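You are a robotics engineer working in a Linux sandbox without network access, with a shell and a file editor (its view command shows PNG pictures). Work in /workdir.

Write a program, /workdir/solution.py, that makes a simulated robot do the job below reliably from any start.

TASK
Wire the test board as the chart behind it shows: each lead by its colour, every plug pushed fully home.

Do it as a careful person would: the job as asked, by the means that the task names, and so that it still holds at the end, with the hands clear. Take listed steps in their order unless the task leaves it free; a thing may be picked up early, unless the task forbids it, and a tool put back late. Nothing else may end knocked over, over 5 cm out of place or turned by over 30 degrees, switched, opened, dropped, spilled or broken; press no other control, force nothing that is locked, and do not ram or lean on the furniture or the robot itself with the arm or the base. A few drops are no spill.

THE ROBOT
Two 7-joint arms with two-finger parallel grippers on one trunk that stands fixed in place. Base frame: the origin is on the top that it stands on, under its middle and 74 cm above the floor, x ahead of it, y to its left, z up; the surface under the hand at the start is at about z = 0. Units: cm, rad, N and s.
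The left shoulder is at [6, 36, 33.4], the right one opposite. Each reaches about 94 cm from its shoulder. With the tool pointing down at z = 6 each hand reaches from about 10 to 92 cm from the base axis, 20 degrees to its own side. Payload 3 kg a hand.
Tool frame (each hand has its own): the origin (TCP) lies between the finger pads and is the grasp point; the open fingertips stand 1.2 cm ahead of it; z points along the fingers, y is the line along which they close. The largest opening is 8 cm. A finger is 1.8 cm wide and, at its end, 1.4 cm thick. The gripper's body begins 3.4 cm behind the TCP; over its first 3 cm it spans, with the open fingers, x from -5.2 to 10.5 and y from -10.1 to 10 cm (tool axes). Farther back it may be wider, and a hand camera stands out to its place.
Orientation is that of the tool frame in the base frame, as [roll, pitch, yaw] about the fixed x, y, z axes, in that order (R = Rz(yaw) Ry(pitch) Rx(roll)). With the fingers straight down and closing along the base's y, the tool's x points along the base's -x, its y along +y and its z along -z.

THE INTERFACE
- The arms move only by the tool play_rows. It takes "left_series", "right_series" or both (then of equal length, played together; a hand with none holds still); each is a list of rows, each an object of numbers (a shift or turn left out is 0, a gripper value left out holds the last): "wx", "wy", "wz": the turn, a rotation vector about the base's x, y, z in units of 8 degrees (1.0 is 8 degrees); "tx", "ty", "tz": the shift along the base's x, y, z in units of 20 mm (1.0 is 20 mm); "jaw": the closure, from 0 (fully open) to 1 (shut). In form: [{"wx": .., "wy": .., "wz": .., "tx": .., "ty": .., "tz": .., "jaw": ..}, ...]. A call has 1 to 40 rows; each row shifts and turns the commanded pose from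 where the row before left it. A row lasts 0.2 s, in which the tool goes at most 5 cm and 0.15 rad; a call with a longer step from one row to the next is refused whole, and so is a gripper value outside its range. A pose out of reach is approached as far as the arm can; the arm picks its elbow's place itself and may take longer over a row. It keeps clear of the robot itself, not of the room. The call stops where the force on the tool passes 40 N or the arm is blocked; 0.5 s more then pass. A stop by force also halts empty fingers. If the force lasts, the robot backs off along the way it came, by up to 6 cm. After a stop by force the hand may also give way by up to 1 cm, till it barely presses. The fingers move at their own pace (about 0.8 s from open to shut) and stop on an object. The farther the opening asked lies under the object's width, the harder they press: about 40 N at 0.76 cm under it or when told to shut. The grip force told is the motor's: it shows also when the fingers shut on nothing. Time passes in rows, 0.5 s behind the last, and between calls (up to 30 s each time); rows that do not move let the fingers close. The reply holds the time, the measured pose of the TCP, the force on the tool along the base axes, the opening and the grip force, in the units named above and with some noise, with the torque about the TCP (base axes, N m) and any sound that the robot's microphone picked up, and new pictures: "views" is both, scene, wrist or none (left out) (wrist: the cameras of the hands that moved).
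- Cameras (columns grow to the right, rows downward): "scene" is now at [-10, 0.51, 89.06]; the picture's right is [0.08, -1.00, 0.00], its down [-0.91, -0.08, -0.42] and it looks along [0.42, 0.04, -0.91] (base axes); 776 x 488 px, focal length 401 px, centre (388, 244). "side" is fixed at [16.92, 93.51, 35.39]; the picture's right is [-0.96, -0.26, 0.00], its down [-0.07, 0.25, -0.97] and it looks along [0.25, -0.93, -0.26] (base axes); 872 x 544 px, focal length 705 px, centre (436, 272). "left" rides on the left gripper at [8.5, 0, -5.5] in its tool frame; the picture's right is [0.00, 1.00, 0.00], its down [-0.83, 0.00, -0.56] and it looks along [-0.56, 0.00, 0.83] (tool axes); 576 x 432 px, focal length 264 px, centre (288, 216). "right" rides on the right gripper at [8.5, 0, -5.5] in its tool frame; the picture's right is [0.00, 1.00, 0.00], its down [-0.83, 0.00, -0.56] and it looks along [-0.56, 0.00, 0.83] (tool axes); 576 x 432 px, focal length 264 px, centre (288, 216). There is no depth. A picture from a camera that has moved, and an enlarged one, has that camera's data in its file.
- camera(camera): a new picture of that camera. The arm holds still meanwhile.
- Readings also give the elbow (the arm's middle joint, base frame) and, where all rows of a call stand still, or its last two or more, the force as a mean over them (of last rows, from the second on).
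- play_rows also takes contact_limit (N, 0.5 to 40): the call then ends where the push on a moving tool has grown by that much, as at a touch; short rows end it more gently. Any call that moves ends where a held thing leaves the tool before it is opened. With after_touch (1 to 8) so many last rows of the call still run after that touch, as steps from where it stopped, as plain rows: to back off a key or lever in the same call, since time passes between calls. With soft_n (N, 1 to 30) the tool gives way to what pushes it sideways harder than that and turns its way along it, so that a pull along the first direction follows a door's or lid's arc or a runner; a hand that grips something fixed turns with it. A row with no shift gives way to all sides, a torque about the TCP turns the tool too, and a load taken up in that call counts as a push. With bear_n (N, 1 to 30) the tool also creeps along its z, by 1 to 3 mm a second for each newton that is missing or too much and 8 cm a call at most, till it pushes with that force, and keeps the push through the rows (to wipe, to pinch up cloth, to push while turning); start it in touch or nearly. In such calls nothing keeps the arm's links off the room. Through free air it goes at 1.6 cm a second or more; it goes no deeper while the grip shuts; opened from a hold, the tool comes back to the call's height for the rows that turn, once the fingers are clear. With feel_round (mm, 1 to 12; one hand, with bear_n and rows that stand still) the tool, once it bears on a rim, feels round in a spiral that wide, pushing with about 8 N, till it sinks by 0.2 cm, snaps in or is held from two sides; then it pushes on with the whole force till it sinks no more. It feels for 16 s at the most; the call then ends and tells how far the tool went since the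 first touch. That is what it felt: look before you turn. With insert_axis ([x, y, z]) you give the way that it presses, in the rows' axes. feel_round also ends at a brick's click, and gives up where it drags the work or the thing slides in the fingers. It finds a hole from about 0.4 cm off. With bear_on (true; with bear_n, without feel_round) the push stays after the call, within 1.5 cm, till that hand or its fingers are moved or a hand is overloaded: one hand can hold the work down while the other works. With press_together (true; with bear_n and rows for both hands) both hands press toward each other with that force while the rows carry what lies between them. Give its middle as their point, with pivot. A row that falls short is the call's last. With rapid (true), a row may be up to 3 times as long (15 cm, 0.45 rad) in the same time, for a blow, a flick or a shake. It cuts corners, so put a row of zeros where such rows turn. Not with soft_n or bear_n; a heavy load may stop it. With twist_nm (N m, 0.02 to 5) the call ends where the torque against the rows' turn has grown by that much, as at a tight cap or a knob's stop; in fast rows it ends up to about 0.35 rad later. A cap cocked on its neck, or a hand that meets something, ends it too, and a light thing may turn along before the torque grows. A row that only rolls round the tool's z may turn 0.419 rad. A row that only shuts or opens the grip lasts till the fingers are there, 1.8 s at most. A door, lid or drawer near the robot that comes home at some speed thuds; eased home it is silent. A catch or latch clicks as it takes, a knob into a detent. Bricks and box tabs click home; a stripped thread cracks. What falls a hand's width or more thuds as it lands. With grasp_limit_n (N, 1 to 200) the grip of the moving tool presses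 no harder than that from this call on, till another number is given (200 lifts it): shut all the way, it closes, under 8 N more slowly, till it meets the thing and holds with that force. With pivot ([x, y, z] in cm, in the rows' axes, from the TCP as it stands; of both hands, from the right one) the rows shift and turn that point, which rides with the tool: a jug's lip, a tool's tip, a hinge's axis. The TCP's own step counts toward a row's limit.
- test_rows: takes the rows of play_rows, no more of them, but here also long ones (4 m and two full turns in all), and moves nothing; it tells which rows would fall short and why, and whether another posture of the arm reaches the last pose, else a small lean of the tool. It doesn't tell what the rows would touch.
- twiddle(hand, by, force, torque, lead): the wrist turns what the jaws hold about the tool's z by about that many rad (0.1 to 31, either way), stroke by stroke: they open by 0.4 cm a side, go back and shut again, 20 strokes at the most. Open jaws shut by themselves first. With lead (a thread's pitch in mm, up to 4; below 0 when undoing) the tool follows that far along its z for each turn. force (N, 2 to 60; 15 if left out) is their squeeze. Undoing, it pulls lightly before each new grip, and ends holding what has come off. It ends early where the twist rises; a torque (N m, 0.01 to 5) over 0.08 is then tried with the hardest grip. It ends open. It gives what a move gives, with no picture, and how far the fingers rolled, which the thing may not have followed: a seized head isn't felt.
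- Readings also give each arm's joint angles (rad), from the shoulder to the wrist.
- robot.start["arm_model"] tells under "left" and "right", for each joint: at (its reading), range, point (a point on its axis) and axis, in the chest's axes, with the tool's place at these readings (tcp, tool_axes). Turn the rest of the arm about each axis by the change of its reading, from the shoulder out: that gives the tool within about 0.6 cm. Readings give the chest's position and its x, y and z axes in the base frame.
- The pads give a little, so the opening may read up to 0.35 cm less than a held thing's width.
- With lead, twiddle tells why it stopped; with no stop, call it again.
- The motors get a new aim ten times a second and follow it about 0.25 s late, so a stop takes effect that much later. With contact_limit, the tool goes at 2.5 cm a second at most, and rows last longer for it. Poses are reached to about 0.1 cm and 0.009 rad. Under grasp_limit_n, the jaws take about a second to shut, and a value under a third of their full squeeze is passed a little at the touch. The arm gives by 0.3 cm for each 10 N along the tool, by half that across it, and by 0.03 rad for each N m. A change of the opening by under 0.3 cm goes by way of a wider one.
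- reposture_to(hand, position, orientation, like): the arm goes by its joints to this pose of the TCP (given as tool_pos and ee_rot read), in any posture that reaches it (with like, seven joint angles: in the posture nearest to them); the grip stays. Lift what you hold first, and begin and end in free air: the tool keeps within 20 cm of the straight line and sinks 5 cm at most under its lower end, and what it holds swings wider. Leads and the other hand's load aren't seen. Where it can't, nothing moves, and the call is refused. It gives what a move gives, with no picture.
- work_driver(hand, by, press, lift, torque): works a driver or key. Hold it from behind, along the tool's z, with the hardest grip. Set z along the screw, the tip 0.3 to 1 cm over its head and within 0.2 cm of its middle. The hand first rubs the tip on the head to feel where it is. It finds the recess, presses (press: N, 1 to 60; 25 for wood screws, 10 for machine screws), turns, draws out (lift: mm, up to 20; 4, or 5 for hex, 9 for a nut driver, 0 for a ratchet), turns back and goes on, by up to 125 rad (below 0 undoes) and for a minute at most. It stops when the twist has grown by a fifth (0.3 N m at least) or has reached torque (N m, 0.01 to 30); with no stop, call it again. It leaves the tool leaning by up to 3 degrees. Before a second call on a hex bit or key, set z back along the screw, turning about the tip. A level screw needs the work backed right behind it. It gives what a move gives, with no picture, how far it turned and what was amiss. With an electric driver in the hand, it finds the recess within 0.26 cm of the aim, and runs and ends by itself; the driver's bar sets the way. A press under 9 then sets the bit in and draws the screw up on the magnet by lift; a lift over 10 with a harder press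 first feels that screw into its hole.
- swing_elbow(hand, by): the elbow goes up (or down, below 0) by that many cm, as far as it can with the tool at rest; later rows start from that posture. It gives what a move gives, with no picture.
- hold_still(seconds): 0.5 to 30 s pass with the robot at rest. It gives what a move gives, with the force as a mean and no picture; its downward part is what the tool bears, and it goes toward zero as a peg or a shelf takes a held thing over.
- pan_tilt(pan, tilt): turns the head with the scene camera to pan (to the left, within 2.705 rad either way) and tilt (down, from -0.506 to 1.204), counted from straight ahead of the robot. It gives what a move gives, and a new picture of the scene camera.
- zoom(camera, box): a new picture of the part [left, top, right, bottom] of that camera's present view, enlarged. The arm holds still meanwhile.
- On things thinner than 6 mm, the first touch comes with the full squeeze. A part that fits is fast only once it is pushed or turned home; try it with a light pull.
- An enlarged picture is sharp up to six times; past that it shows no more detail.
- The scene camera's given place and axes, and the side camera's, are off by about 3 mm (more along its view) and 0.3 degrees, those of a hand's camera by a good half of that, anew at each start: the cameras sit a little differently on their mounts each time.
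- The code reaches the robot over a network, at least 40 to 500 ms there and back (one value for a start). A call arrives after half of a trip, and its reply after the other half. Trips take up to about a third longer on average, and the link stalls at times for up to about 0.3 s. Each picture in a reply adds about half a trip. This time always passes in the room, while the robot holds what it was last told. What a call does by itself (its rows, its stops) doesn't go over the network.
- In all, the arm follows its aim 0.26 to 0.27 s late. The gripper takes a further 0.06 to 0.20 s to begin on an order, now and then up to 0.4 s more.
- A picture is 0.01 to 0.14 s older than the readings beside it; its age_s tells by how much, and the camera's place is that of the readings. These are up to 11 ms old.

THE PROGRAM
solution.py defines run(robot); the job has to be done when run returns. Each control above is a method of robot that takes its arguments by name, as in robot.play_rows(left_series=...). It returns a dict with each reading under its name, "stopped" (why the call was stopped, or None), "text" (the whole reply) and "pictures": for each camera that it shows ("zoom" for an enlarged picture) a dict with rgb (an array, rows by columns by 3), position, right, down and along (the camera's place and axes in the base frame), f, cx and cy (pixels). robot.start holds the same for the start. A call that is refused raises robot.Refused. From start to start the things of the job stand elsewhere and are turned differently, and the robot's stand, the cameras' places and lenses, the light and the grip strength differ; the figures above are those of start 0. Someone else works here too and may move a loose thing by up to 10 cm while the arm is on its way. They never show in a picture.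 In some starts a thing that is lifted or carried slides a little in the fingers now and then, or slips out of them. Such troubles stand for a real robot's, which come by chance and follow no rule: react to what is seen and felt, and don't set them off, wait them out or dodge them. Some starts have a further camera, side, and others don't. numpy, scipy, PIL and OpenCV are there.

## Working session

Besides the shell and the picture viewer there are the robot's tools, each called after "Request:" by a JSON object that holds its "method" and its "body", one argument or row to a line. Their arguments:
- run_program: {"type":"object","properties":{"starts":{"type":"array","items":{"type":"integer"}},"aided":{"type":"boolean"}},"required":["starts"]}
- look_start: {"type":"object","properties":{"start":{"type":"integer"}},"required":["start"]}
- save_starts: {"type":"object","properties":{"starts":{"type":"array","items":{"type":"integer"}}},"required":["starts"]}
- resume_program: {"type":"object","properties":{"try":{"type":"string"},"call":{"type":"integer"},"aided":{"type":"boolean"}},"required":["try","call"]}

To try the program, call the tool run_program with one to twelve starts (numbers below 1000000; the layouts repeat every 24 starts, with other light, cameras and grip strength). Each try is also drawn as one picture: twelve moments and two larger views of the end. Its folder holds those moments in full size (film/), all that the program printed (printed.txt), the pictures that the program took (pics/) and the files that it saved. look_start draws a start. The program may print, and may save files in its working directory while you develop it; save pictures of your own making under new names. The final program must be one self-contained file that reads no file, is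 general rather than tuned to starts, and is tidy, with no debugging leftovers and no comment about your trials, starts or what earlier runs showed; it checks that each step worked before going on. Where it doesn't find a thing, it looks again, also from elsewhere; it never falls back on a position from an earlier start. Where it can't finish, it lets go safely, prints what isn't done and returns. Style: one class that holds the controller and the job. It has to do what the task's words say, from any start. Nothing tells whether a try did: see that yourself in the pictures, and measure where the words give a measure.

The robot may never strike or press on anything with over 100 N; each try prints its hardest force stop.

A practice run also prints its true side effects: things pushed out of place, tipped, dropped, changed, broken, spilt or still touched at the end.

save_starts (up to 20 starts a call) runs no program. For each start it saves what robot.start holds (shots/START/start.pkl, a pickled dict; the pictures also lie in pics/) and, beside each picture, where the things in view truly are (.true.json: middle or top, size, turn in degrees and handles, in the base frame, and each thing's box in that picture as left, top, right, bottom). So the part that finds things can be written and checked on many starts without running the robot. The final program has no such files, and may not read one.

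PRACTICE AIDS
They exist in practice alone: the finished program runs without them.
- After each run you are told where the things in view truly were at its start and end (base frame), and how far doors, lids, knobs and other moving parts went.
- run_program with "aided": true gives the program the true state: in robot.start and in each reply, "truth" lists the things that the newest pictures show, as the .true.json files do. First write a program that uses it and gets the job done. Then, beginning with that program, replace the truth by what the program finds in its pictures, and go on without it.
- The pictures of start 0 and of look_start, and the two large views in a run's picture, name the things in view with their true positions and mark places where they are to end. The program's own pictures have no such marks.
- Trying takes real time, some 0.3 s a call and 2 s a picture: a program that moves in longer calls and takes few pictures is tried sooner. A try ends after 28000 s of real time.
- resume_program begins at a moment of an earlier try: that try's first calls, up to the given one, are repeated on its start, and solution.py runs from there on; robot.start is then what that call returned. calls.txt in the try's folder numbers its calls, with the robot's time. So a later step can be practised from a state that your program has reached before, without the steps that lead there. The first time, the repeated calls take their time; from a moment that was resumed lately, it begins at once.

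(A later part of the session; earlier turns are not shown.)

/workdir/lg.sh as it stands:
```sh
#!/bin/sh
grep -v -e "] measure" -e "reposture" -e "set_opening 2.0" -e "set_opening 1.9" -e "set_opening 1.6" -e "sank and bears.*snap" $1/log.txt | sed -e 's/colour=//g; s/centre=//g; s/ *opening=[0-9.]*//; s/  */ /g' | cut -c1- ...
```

```bash
cd /workdir; cat mont.py; cat off.py; cat showmaps.py; ls runs/017_start16 | head -30; ls runs/017_start16/film; ./lg.sh runs/017_start16 | sed -n '/\[225\]/,/\[354\]/p' | head -70
```

```text
# one row per run: python mont.py scale run...
from showfit import *
s=float(sys.argv[1]); n=int(sys.argv[2]); ims=[]
for run in sys.argv[3:]:
    run,*lim=run.split(':'); lo,hi=map(int,lim or (0,999))
    Z=zooms(run);row=[]
    for f in sorted(glob.glob(run+'/map_*.png')):
        c=int(f[-7:-4])
        if not lo<=c<=hi: continue
        ks=[k for k in Z if k<=c][-2:]
        a,b=load(Z[ks[0]]),load(Z[ks[1]])
        if abs(a['position'][2]-b['position'][2])>1 or a['position'][2]<60: continue
        im=np.hstack([top(a,8,50,0,48,s,.7),top(b,8,50,-44,0,s,.7)])
        cv2.putText(im,run.split('start')[1]+':'+str(c),(3,im.shape[0]-6),0,.6,(255,0,255),2);row.append(im)
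    while len(row)%n: row.append(np.zeros_like(row[0]))
    ims+=row
sv(grid(ims,n),'a')
# offline Wiring at a survey of a run
from showfit import *
exec(open('src/10_head.py').read()+open('src/20_vision.py').read()+open('src/30_job.py').read())
np.set_printoptions(precision=2,suppress=True,linewidth=200)
REL=[('green',23),('blue',14.5),('green',6.6),('yellow',3.3),('blue',0),('white',-3.3),('red',-6.6),('yellow',-14.5),('white',-23),('red',-31.5)]
def at(run,call,y0=None,open_=()):
    w=Wiring.__new__(Wiring); import os,pickle
    st=sorted(f for f in glob.glob(run+'/state_*.pkl') if int(f[-7:-4])<=call)
    if st: vars(w).update(pickle.load(open(st[-1],'rb'))); w.sweeps={}
    else:
        w.scene_shift=np.zeros(3); w.zones={}; w.loops={}; w.sweeps={}; w.misses=[]; w.shifted=[]; w.doubtful=False
        w.scene=load(sorted(glob.glob(run+'/pics/*_scene.png'))[-1][:-4]); w.shades={'scene':table_shade(w.scene)}
        w.lay_out([(c,np.array([46.07,y0+y,7])) for c,y in REL]); w.measure=lambda h,s:w.place_of(s); w.align_cameras()
        for i,s in enumerate(w.sockets): s.wired_by=None if i in open_ else 'left'
    Z=zooms(run); ks=[k for k in Z if k<=call and load(Z[k])['position'][2]>60][-2:]
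    pics=[load(Z[k]) for k in ks]
    for p in pics: p['position']=p['position']+w.scene_shift
    w.read_table([(p,p['rgb'].shape[0]) for p in pics],w.shades['scene'])
    return w
from showfit import *
run=sys.argv[1]
Z=zooms(run);ims=[]
for f in sorted(glob.glob(run+'/map_*.png')):
    c=int(f[-7:-4])
    if len(sys.argv)>2 and str(c) not in sys.argv[2:]: continue
    ks=[k for k in Z if k<=c][-2:]
    a,b=load(Z[ks[0]]),load(Z[ks[1]])
    s=8 if len(sys.argv)<3 else 15
    w=41 if len(sys.argv)<3 else 55
    im=np.hstack([top(a,14,52,0,w,s,.7),top(b,14,52,-w,0,s,.7)])
    cv2.putText(im,str(c),(5,25),0,.9,(255,0,255),2);ims.append(im)
sv(grid(ims,3 if len(sys.argv)<3 else 1),'a')
calls.txt
film
film.png
fits.pkl
joints.txt
log.txt
map_016.png
map_030.png
map_044.png
map_065.png
map_086.png
map_101.png
map_115.png
map_136.png
map_150.png
map_171.png
map_186.png
map_203.png
map_224.png
map_244.png
map_265.png
map_302.png
map_309.png
map_316.png
map_324.png
map_331.png
map_339.png
map_347.png
map_361.png
map_375.png
00_0s.png
01_37s.png
02_92s.png
03_151s.png
04_227s.png
05_327s.png
06_530s.png
07_734s.png
08_918s.png
09_1075s.png
10_1330s.png
11_1491s.png
[225] > wire gR(30,-4) l 0.8 sk0.00 ln0.21 bk0.35 sl1.5 cl0.55 g0.8
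[233] fit [ 0.55 -0.05 -0. ] 0.68 err [ 0.09 -0.04 0.07] tilt 90 rise -0.0
[236] set_opening 1.59
[237] play_rows left [38.14, 1.64, 6.83] [0.1, 1.0, 0.2] 1.59 the force on the tool changed by as much as was asked; the c 
[237] ! the green lead was held back on its way
[239] play_rows left [30.71, -3.55, 2.27] [0.9, 0.5, 2.1] 1.59 the force on the tool changed by as much as was asked; the c 
[240] set_opening 2.62
[244] plugs y(27,-15,6) y(34,-29,-10) g(26,18,67) g(32,-4,-35)
[245] > wire gL(26,18) r 1.0 sk0.00 ln0.21 bk0.35 sl1.5 cl0.55 g0.7
[253] fit [ 0.45 -0.47 0.01] 0.84 err [-0.28 -0.2 0.22] tilt 90 rise 0.0
[258] fit [ 0.07 0.16 -0.08 0.01] 0.88 err [-0.25 0.18 0.22] tilt 90 rise 0.4
[265] plugs y(27,-15,6) y(34,-29,-10) g(32,-2,-131)
[266] right hand would fall short: row 2, 3, 4, 5, 6, 7 (row 2: the arm would meet the robot's body; short by 5.4 cm and 0.175 rad; another posture of the arm reaches the
[267] right hand would fall short: row 2, 3, 4, 5, 6, 7 (row 2: the arm would meet the robot's body; short by 9.1 cm and 0.314 rad; another posture of the arm reaches the
[268] right hand would fall short: row 2, 3, 4, 5, 6, 7 (row 2: the arm would meet the robot's body; short by 6.7 cm and 0.209 rad; another posture of the arm reaches the
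[269] right hand would fall short: row 2, 3, 4, 5, 6, 7 (row 2: the arm would meet the robot's body; short by 5.9 cm and 0.192 rad; another posture of the arm reaches the
[270] right hand would fall short: row 2, 3, 4 (row 2: the arm would meet the robot's body; short by 5.9 cm and 0.192 rad; another posture of the arm reaches the last pos
[271] right hand would fall short: row 2, 3, 4, 5, 6, 7 (row 2: the arm would meet the robot's body; short by 5.4 cm and 0.175 rad; another posture of the arm reaches the
[272] right hand would fall short: row 2, 3, 4 (row 2: the arm would meet the robot's body; short by 5.4 cm and 0.175 rad; another posture of the arm reaches the last pos
[273] right hand would fall short: row 2, 3 (row 2: joint 7 at its end (1 is at the shoulder); short by 2.7 cm and 0.087 rad; another posture of the arm reaches the last 
[274] right hand would fall short: row 2, 3 (row 2: joint 7 at its end (1 is at the shoulder); short by 2.7 cm and 0.087 rad; another posture of the arm reaches the last 
[275] > wire gR(32,-2) r -3.8 sk0.60 ln0.21 bk0.35 sl1.5 cl0.55 g2.7
[283] fit [ 0.44 -0.13 0.11] 0.66 err [ 0.11 0.09 -0.28] tilt 67 rise -0.0
[288] fit [ 0.32 0.07 0.71 -0.14] 0.54 err [-0.08 0.1 0.19] tilt 62 rise -8.4
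[290] play_rows right [42.0, 11.56, 5.35] [-2.6, 0.0, 0.6] 1.64 it sank and bears again, or is held from two sides; the comm [0.41, -0.14, 0.73]
[294] fit [ 0.94 -0. 0. ] 0.08 err [4.26 2.36 2.5 ] tilt 57 rise 0.0
[294] gap_at None
[296] fit [ 0.96 -0. -0. ] 0.09 err [4.28 2.36 2.5 ] tilt 57 rise 0.0
[296] gap_at None
[298] fit [0.87 0.01 0. ] 0.07 err [4.19 2.37 2.5 ] tilt 57 rise 0.0
[298] gap_at None
[302] plugs y(27,-15,6) y(34,-29,-10) g(40,10,-17)
[303] > wire gR(40,10) r -7.8 sk0.00 ln0.31 bk0.35 sl1.5 cl0.30 g0.2
[306] fit [ 0.08 -0.06 0.11] 0.36 err [ 0.23 0.21 -0.78] tilt 57 rise -0.0
[306] ! the green plug is no longer where it was
[309] plugs y(27,-15,6) y(34,-29,-10) g(40,10,-17)
[310] > wire gR(40,10) l -5.3 sk0.00 ln0.31 bk0.35 sl1.5 cl0.30 g0.2
[313] fit [ 0.6 -0.34 0.08] 0.33 err [ 0.75 -0.07 -0.93] tilt 57 rise -0.0
[313] ! the green plug is no longer where it was
[316] plugs y(27,-15,6) y(34,-29,-10) g(40,10,-17)
[317] > shift gR(40,10) r -5.2 ->(27,20) sk0.00 ln0.31 bk0.35 sl1.5 cl0.30 g0.2
[320] fit [ 0.1 -0.09 0.13] 0.38 err [ 0.26 0.16 -0.78] tilt 57 rise -0.0
[320] ! the green plug is no longer where it was
[324] plugs y(27,-15,6) y(34,-29,-10) g(40,10,-17)
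[325] > wire gR(40,10) r -2.3 sk0.00 ln0.31 bk0.35 sl1.5 cl0.30 g0.2
[328] fit [ 0.1 -0.08 0.11] 0.37 err [ 0.26 0.19 -0.78] tilt 57 rise -0.0
[328] ! the green plug is no longer where it was
[331] plugs y(27,-15,6) y(34,-29,-10) g(40,10,-17)
[332] > shift gR(40,10) r -1.1 ->(27,20) sk0.00 ln0.31 bk0.35 sl1.5 cl0.30 g0.2
[335] fit [ 0.09 -0.06 0.08] 0.36 err [ 0.25 0.2 -0.78] tilt 57 rise -0.0
[335] ! the green plug is no longer where it was
[339] plugs y(27,-15,6) y(34,-29,-10) g(40,10,-17)
[340] > wire gR(40,10) l 0.2 sk0.00 ln0.31 bk0.35 sl1.5 cl0.30 g0.2
[343] fit [ 0.58 -0.31 0.08] 0.35 err [ 0.72 -0.06 -0.93] tilt 57 rise -0.0
[343] ! the green plug is no longer where it was
[347] plugs y(27,-15,6) y(34,-29,-10) g(40,10,-17)
[348] > draw_aside gR(40,10) r 1.0 ->(25,20) sk0.00 ln0.21 bk3.0 sl1.4 cl0.20 g6.2
[353] set_opening 0.57
[354] play_rows right [30.13, 15.7, 6.76] [1.9, -1.0, -0.2] 0.58 the force on the tool changed by as much as was asked; the c 
```

```bash
cd /workdir; python mont.py 5 4 runs/017_start16:180:380
```

```text
(no output)
```

View /workdir/v/a.png

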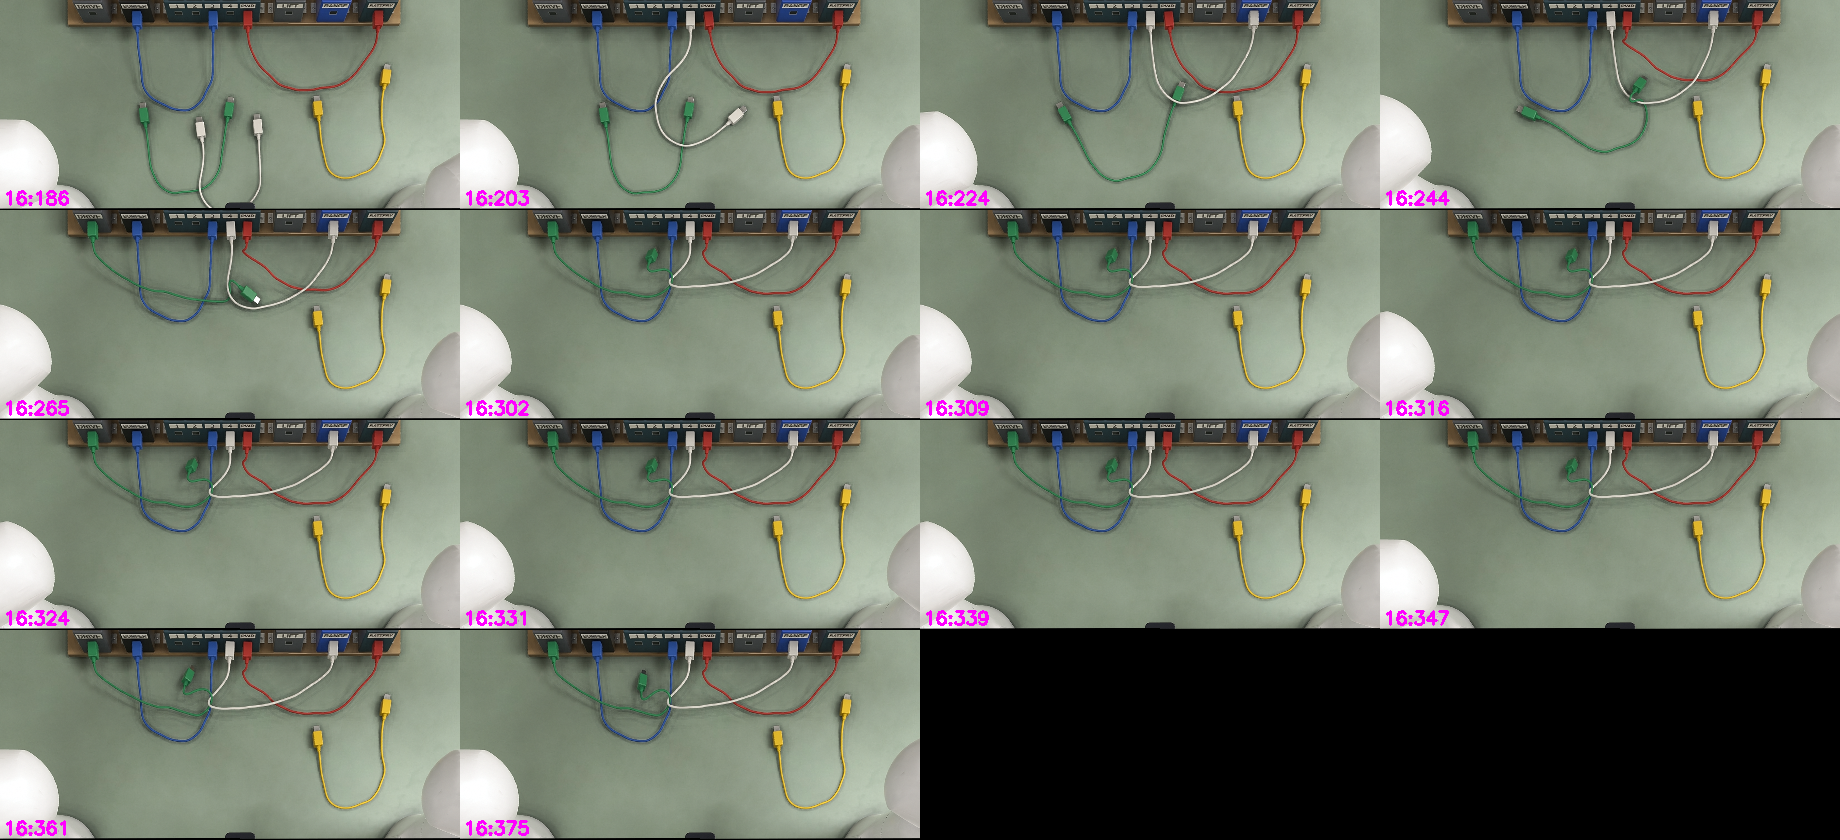

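```bash
cd /workdir; sed -i 's/top(a,8,50,0,48,s,.7),top(b,8,50,-44,0,s,.7)/top(a,8,50,0,int(os.environ.get("YL",48)),s,.7),top(b,8,50,-int(os.environ.get("YR",44)),0,s,.7)/; s/^from showfit import \*/from showfit import *\nimport os/' mont.py; YL=58 YR=24 python mont.py 5.5 4 runs/017_start9:0:20 runs/017_start9:190:380; ./lg.sh runs/017_start9 | sed -n '/\[1[89][0-9]\]/,$p' | grep -v "fall short" | head -50;  ./lg.sh runs/017_start9 | sed -n '/\[2[6-9][0-9]\]/,$p' | grep "fall short" | cut -c1-150| head -12
```

```text
[180] fit [ 0.03 -0.11 0.02] 0.92 err [ 0.01 -0.11 0.06] tilt 90 rise 0.0
[185] fit [ 0.15 -0.04 -0.06 -0.01] 0.93 err [ 0.05 -0.04 0.06] tilt 90 rise -0.8
[192] plugs g(41,30,-39) g(35,21,-33) b(35,48,40|g) b(42,40,38|g)
[193] > wire gR(35,21) r 11.3 sk0.00 ln0.21 bk0.35 sl1.5 cl0.30 g0.0
[201] fit [ 0.14 0.03 -0.02] 0.82 err [-0.04 -0.02 0.05] tilt 90 rise -0.0
[206] fit [ 0.07 -0.05 -0.05 -0.01] 0.89 err [ 0.04 -0.04 0.09] tilt 90 rise -0.6
[213] plugs g(41,30,-25) b(35,48,40) b(42,40,38|g)
[214] > wire gL(41,30) r 6.5 sk0.15 ln0.31 bk0.35 sl1.5 cl0.30 g1.3
[224] fit [ 0.06 0.07 -0.01] 0.82 err [-0.05 -0.06 0.05] tilt 90 rise -0.0
[229] fit [ 0.51 -0.06 -0.11 0.02] 0.83 err [ 0.39 -0.04 -0.01] tilt 89 rise 0.8
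[235] fit [-0.34 0. 0.01] 0.89 err [ 0.07 -0.03 -0.01] tilt 88 rise -0.0
[235] gap_at 0.34
[235] > press_home ({green across=26.11 home=False} 0.34)
[238] play_rows right [41.01, 37.95, 4.88] [-9.5, 0.3, -1.6] 1.07 snap [0.33, -0.09, 0.04]
[241] fit [ 0.04 0.01 -0. ] 0.90 err [ 0.05 -0.02 -0.02] tilt 88 rise -0.0
[241] gap_at -0.04
[248] plugs b(35,48,40) b(42,40,44|g?1.1)
[249] > wire bL(35,48) l 13.8 sk0.00 ln0.12 bk0.35 sl1.5 cl0.30 g1.3
[257] fit [-0.26 0.07 -0.03] 0.90 err [-0.35 0.02 0.19] tilt 90 rise 0.0
[262] fit [ 0.09 0.21 -0.08 0.01] 0.85 err [-0.07 0.17 0.14] tilt 90 rise 0.6
[270] plugs b(40,37,67|g)
[272] plugs b(40,37,67|g)
[272] end 675.9 ['r', 'l', 'r', 'r', None, 'r', 'l', 'l', 'r', 'l']
```

View /workdir/v/a.png

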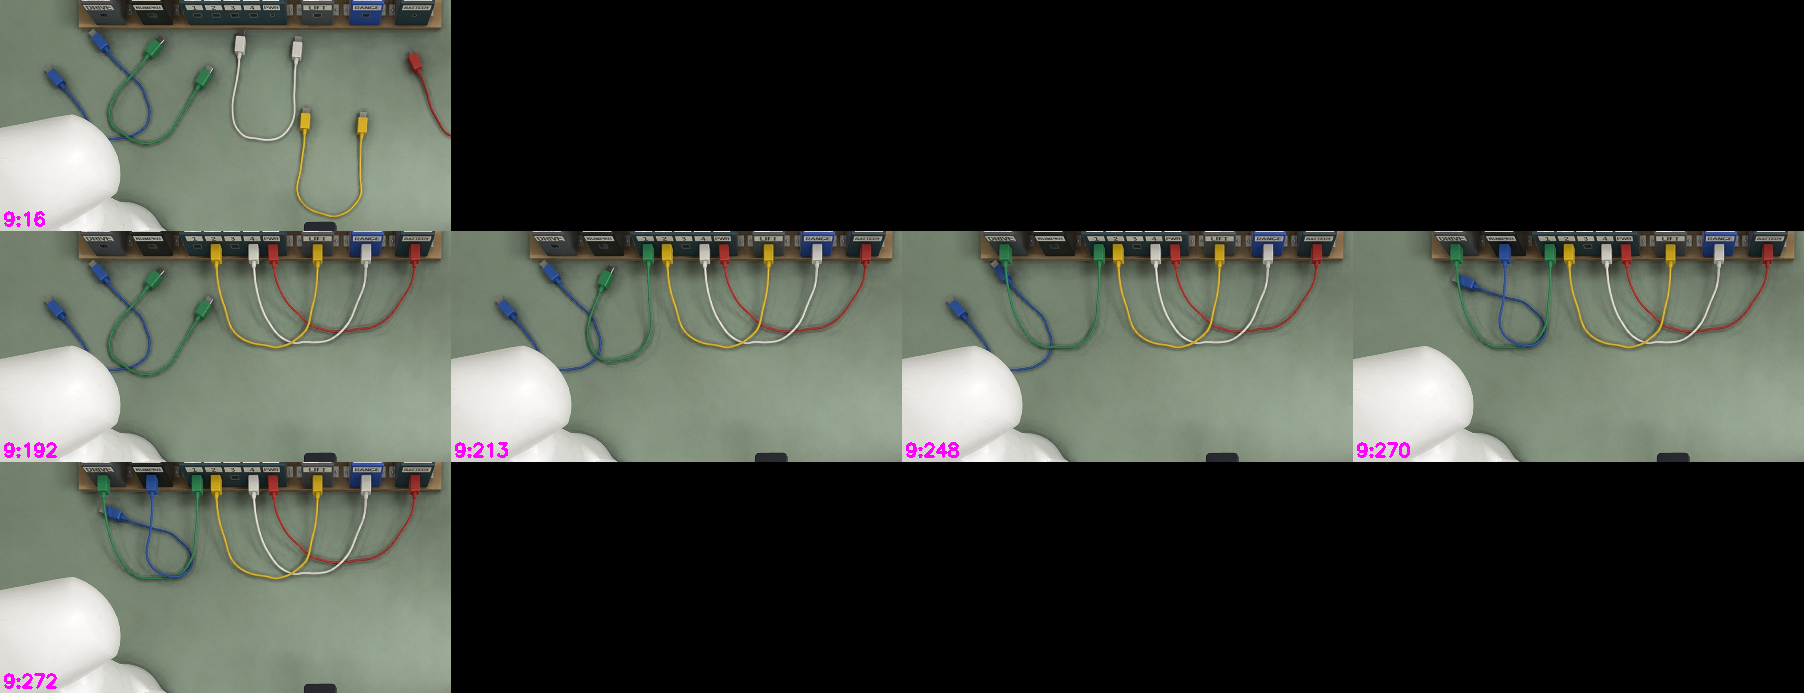

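```bash
cd /workdir; YL=34 YR=34 python mont.py 5 5 runs/017_start6:195:302 runs/017_start18:110:265; ./lg.sh runs/017_start16 | grep -e "\[224\] plugs"; ./lg.sh runs/017_start6 | sed -n '/\[24[0-9]\]/,/\[302\]/p' | grep -v "fall short" | head -30
```

```text
[224] plugs y(27,-15,6) y(34,-29,-10) g(26,19,30) g(30,-4,-22|w)
[241] plugs w(28,17,46|g?1.0) w(27,13,71)
[242] > wire wR(27,13) r 4.8 sk0.00 ln0.21 bk0.35 sl1.5 cl0.55 g0.6
[250] fit [-0.12 0.48 0.03] 0.67 err [ 0.09 0.06 -0.25] tilt 74 rise 0.0
[256] fit [-0.01 -0.09 0.25 -0.22] 0.85 err [ 0.14 -0.06 0.03] tilt 76 rise -12.4
[264] plugs w(28,13,105|y)
[265] > wire wL(28,13) r -7.3 sk0.00 ln0.21 bk0.35 sl1.5 cl0.55 g0.7
[268] fit [0.06 0.03 0.01] 0.87 err [ 0.03 -0.09 0.05] tilt 88 rise 0.0
[272] play_rows right [38.53, 12.84, 4.1] [-2.3, -0.1, -1.4] 1.61 the force on the tool changed by as much as was asked; the c 
[272] ! the white lead was held back on its way
[273] play_rows right [38.51, 12.86, 4.62] [-3.3, -0.8, -2.0] 1.61 the force on the tool changed by as much as was asked; the c 
[275] set_opening 2.59
[276] play_rows right [38.48, 12.84, 4.22] [-2.5, -0.5, -1.9] 2.6 the force on the tool changed by as much as was asked; the c 
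[278] set_opening 4.14
[283] plugs w(38,13,49|y)
[284] > wire wL(38,13) l -3.5 sk-0.30 ln0.21 bk0.85 sl1.5 cl0.55 g4.5
[292] fit [0.08 0.41 0.02] 0.80 err [ 0.27 0.37 -0.61] tilt 79 rise 0.0
[294] play_rows left [37.99, 12.61, 4.15] [0.1, -0.3, 1.8] 3.83 the force on the tool changed by as much as was asked; the c 
[295] set_opening 3.84
[296] ! the fingers met something beside the white lead
[300] plugs w(38,13,50|y)
[301] > wire wL(38,13) r -0.9 sk-0.45 ln0.21 bk0.85 sl1.5 cl0.55 g4.6
[304] fit [-0.01 0.03 0.01] 0.77 err [ 0.28 -0.02 -0.25] tilt 78 rise 0.0
[309] fit [ 0.33 -0.11 0.54 -0.13] 0.76 err [ 0.43 -0.13 -0.07] tilt 82 rise -7.6
[313] > check ()
[316] fit [-0.01 -0.01 -0. ] 0.91 err [ 0.14 0.08 -0.25] tilt 90 rise 0.0
[316] gap_at 0.01
[318] fit [-0.04 -0.18 0. ] 0.77 err [ 0.32 0.1 -0.27] tilt 90 rise 0.0
[318] gap_at 0.04
[320] fit [-0. -0.01 0. ] 0.91 err [ 0.17 0.09 -0.24] tilt 90 rise 0.0
[320] gap_at 0.00
```

View /workdir/v/a.png

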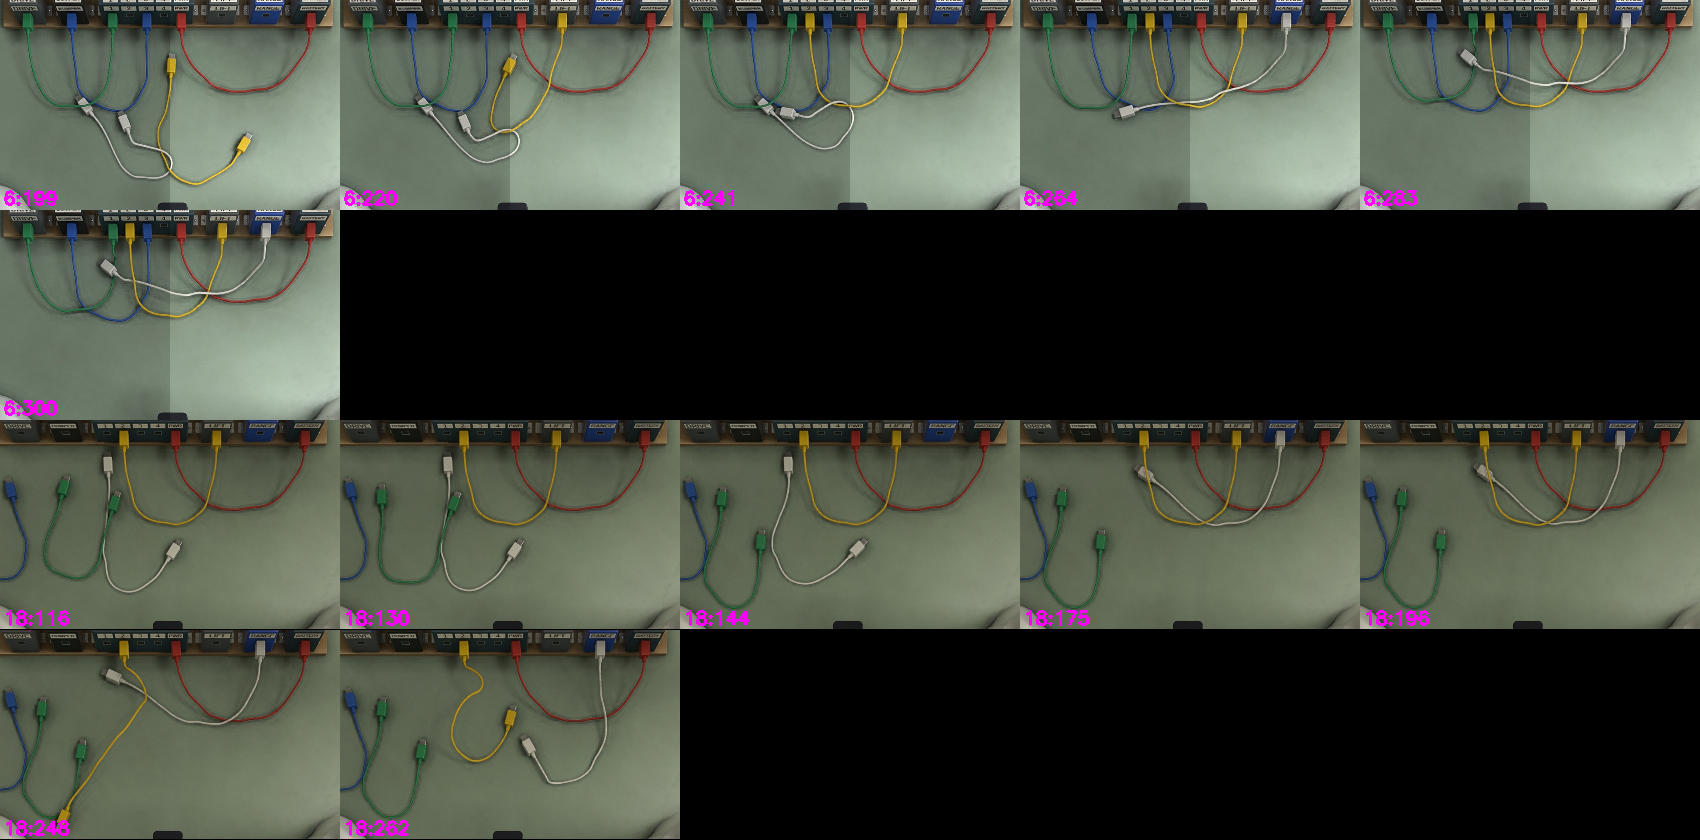

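```bash
cd /workdir; ./lg.sh runs/017_start18 | sed -n '/\[175\]/,/\[263\]/p' | grep -v "fall short" | cut -c1-130 | head -44; grep -E "^(20[0-9]|210) " runs/017_start18/joints.txt | sed 's/\[[^]]*\]//2'; ls runs/017_start18/pics | sed -n '60,80p' | tr '\n' ' '; cat showfit.py
```

```text
[175] plugs g(33,25,-6) g(25,17,-4) b(33,42,14) b(35,31,12) w(39,9,56|y?0.9)
[176] > wire wL(39,9) l -4.3 sk-0.60 ln0.21 bk0.85 sl1.5 cl0.30 g3.7
[184] fit [-0.4 -0.95 -0.05] 0.79 err [-0.16 -0.08 0.13] tilt 90 rise 0.0
[188] play_rows left [37.71, 7.86, 4.21] [0.3, -1.3, -1.8] 1.6 the force on the tool changed by as much as was asked; the c 
[188] ! the white lead was held back on its way
[189] play_rows left [37.62, 7.9, 4.7] [-2.9, 1.0, -1.3] 1.6 the force on the tool changed by as much as was asked; the c 
[191] set_opening 2.63
[196] plugs g(33,25,-7) g(25,17,-4) b(33,42,14) b(35,31,12) w(39,9,56|y?1.1)
[197] > wire wL(39,9) r -2.5 sk-0.60 ln0.21 bk0.85 sl1.5 cl0.30 g4.0
[200] fit [-0.07 -0.37 -0.07] 0.73 err [-0.23 0.1 -0.03] tilt 90 rise 0.0
[205] fit [ 0.45 0.29 0.12 -0.04] 0.71 err [-0.36 0.21 0.16] tilt 90 rise -2.4
[210] play_rows right [39.92, -62.07, 42.18] [0.0, 1.3, 0.6] 2.01 pop, pop, thud 
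[212] > check ()
[214] fit [-0.4 -0.21 -0. ] 0.51 err [-0.13 0.07 0.1 ] tilt 88 rise 0.0
[214] gap_at 0.40
[214] > press_home ({yellow across=6.44 home=False} 0.40)
[220] fit [-0.32 -0.31 0. ] 0.69 err [-0.35 -0.12 0.3 ] tilt 93 rise 0.0
[220] gap_at 0.32
[220] > press_home ({yellow across=6.44 home=False} 0.32)
[226] fit [ 0.05 -0.05 -0. ] 0.92 err [-0.18 -0.07 0.2 ] tilt 90 rise 0.0
[226] gap_at -0.05
[228] fit [-0.02 -0.19 0. ] 0.81 err [-0.01 -0.1 0.19] tilt 90 rise 0.0
[228] gap_at 0.02
[230] fit [-0.29 -0.01 -0. ] 0.06 err [ -0.42 -17.81 0.16] tilt 90 rise 0.0
[230] gap_at None
[232] fit [-0.24 -0.01 -0. ] 0.06 err [ -0.37 -17.81 0.16] tilt 90 rise 0.0
[232] gap_at None
[234] fit [-0.35 0.02 -0. ] 0.06 err [ -0.48 -17.79 0.16] tilt 90 rise 0.0
[234] gap_at None
[236] fit [ 0.07 0.02 -0. ] 0.88 err [-0. -0. 0.19] tilt 90 rise 0.0
[236] gap_at -0.07
[239] fit [-0.53 0.18 -0. ] 0.08 err [ 2.68 -8.72 3.28] tilt 90 rise 0.0
[239] gap_at None
[241] fit [-0.57 -0.05 0. ] 0.03 err [ 2.64 -8.95 3.28] tilt 90 rise 0.0
[241] gap_at None
[243] fit [-0.56 0.12 -0. ] 0.08 err [ 2.66 -8.78 3.28] tilt 90 rise 0.0
[243] gap_at None
[245] fit [-0.03 0.07 -0. ] 0.90 err [-0.04 0.14 -0.03] tilt 90 rise 0.0
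[245] gap_at 0.03
[248] plugs y(12,21,156) g(33,25,-7) g(25,17,-10|y) b(33,42,14) b(35,31,12) w(40,11,62|y)
[249] > draw_aside wL(40,11) l 6.1 ->(19,-7) sk-0.40 ln0.4 bk7.0 sl1.4 cl0.20 g5.1
[254] set_opening 0.22
[256] play_rows left [19.22, -6.49, 1.95] [0.0, -0.8, 3.2] 0.17 the force on the tool changed by as much as was asked; the c 
[257] set_opening 2.57
201 r [38.04, 8.39, 6.83]  [0.1, 0.4, 0.4] 4.81
202 r [37.89, 8.35, 1.57]  [-0.6, 0.6, 0.1] 4.81
203 r [37.87, 8.38, 1.65]  [0.3, -0.1, 1.6] 1.65
204 r [39.12, 1.83, 4.93]  [-0.8, 0.8, -0.4] 1.65
206 r [40.37, 1.7, 4.81]  [0.1, 1.2, 0.2] 1.62
207 r [41.87, 1.65, 4.89]  [-1.2, -0.4, -0.2] 1.61
208 r [41.87, 1.65, 4.89]  [-0.4, -1.0, -0.2] 2.01
209 r [41.48, 1.61, 7.43]  [0.0, 0.7, -0.3] 2.01
210 r [39.92, -62.07, 42.18]  [0.0, 1.3, 0.6] 2.01
096_zoom.png 098_zoom.json 098_zoom.png 101_zoom.json 101_zoom.png 108_zoom.json 108_zoom.png 115_zoom.json 115_zoom.png 116_zoom.json 116_zoom.png 121_zoom.json 121_zoom.png 123_zoom.json 123_zoom.png 126_zoom.json 126_zoom.png 132_zoom.json 132_zoom.png 139_zoom.json 139_zoom.png from lib import *
exec(open('src/10_head.py').read()+open('src/20_vision.py').read())
def boxdraw(im,p,c,a,col):
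    h=BODY-BEVEL*0.3
    C=np.array([(x,y,z) for x in(-1,1) for y in(-1,1) for z in(-1,1)])
    uv=project(p,c+(C*h)@a.T)
    for i in range(8):
        for j in range(i):
            if np.abs(C[i]-C[j]).sum()==2: cv2.line(im,tuple((uv[i]*8).astype(int)),tuple((uv[j]*8).astype(int)),col,1,cv2.LINE_AA,3)
def zooms(run):
    calls=[int(l.split()[0]) for l in open(run+'/calls.txt') if l.split()[-1]=='zoom']
    fs=sorted((f[:-4] for f in glob.glob(run+'/pics/*_zoom.png')),key=lambda f:int(f.split('/')[-1].split('_')[0]))
    assert len(calls)==len(fs),(len(calls),len(fs))
    return dict(zip(calls,fs))
def getfits(run,kind=None):
    F=pickle.load(open(run+'/fits.pkl','rb'))
    Z=zooms(run)
    F=[f for f in F if not kind or f['kind']==kind]
    for f in F:
        f['pic']=load(Z[f['call']]); f['run']=run
    return [f for f in F if not kind or f['kind']==kind]
if __name__=='__main__':
    ims=[]
    for f in getfits(sys.argv[1],sys.argv[2]):
        if len(sys.argv)>3 and str(f['call']) not in sys.argv[3:]: continue
        p=f['pic'];im=p['rgb'].copy()
        boxdraw(im,p,f['centre'],f['axes'],(255,0,255))
        cv2.putText(im,f"{f['call']} {f['score']:.2f}",(5,20),0,.7,(255,255,0),2)
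        m=np.dstack([plug_view(p,f['shade'],f['colour'],f['centre0'])[...,0]*255]*3).astype(np.uint8)
        ims+=[im,m]
    g=grid(ims,4)
    sv(cv2.resize(g,None,fx=.8,fy=.8,interpolation=cv2.INTER_AREA),'a')
```

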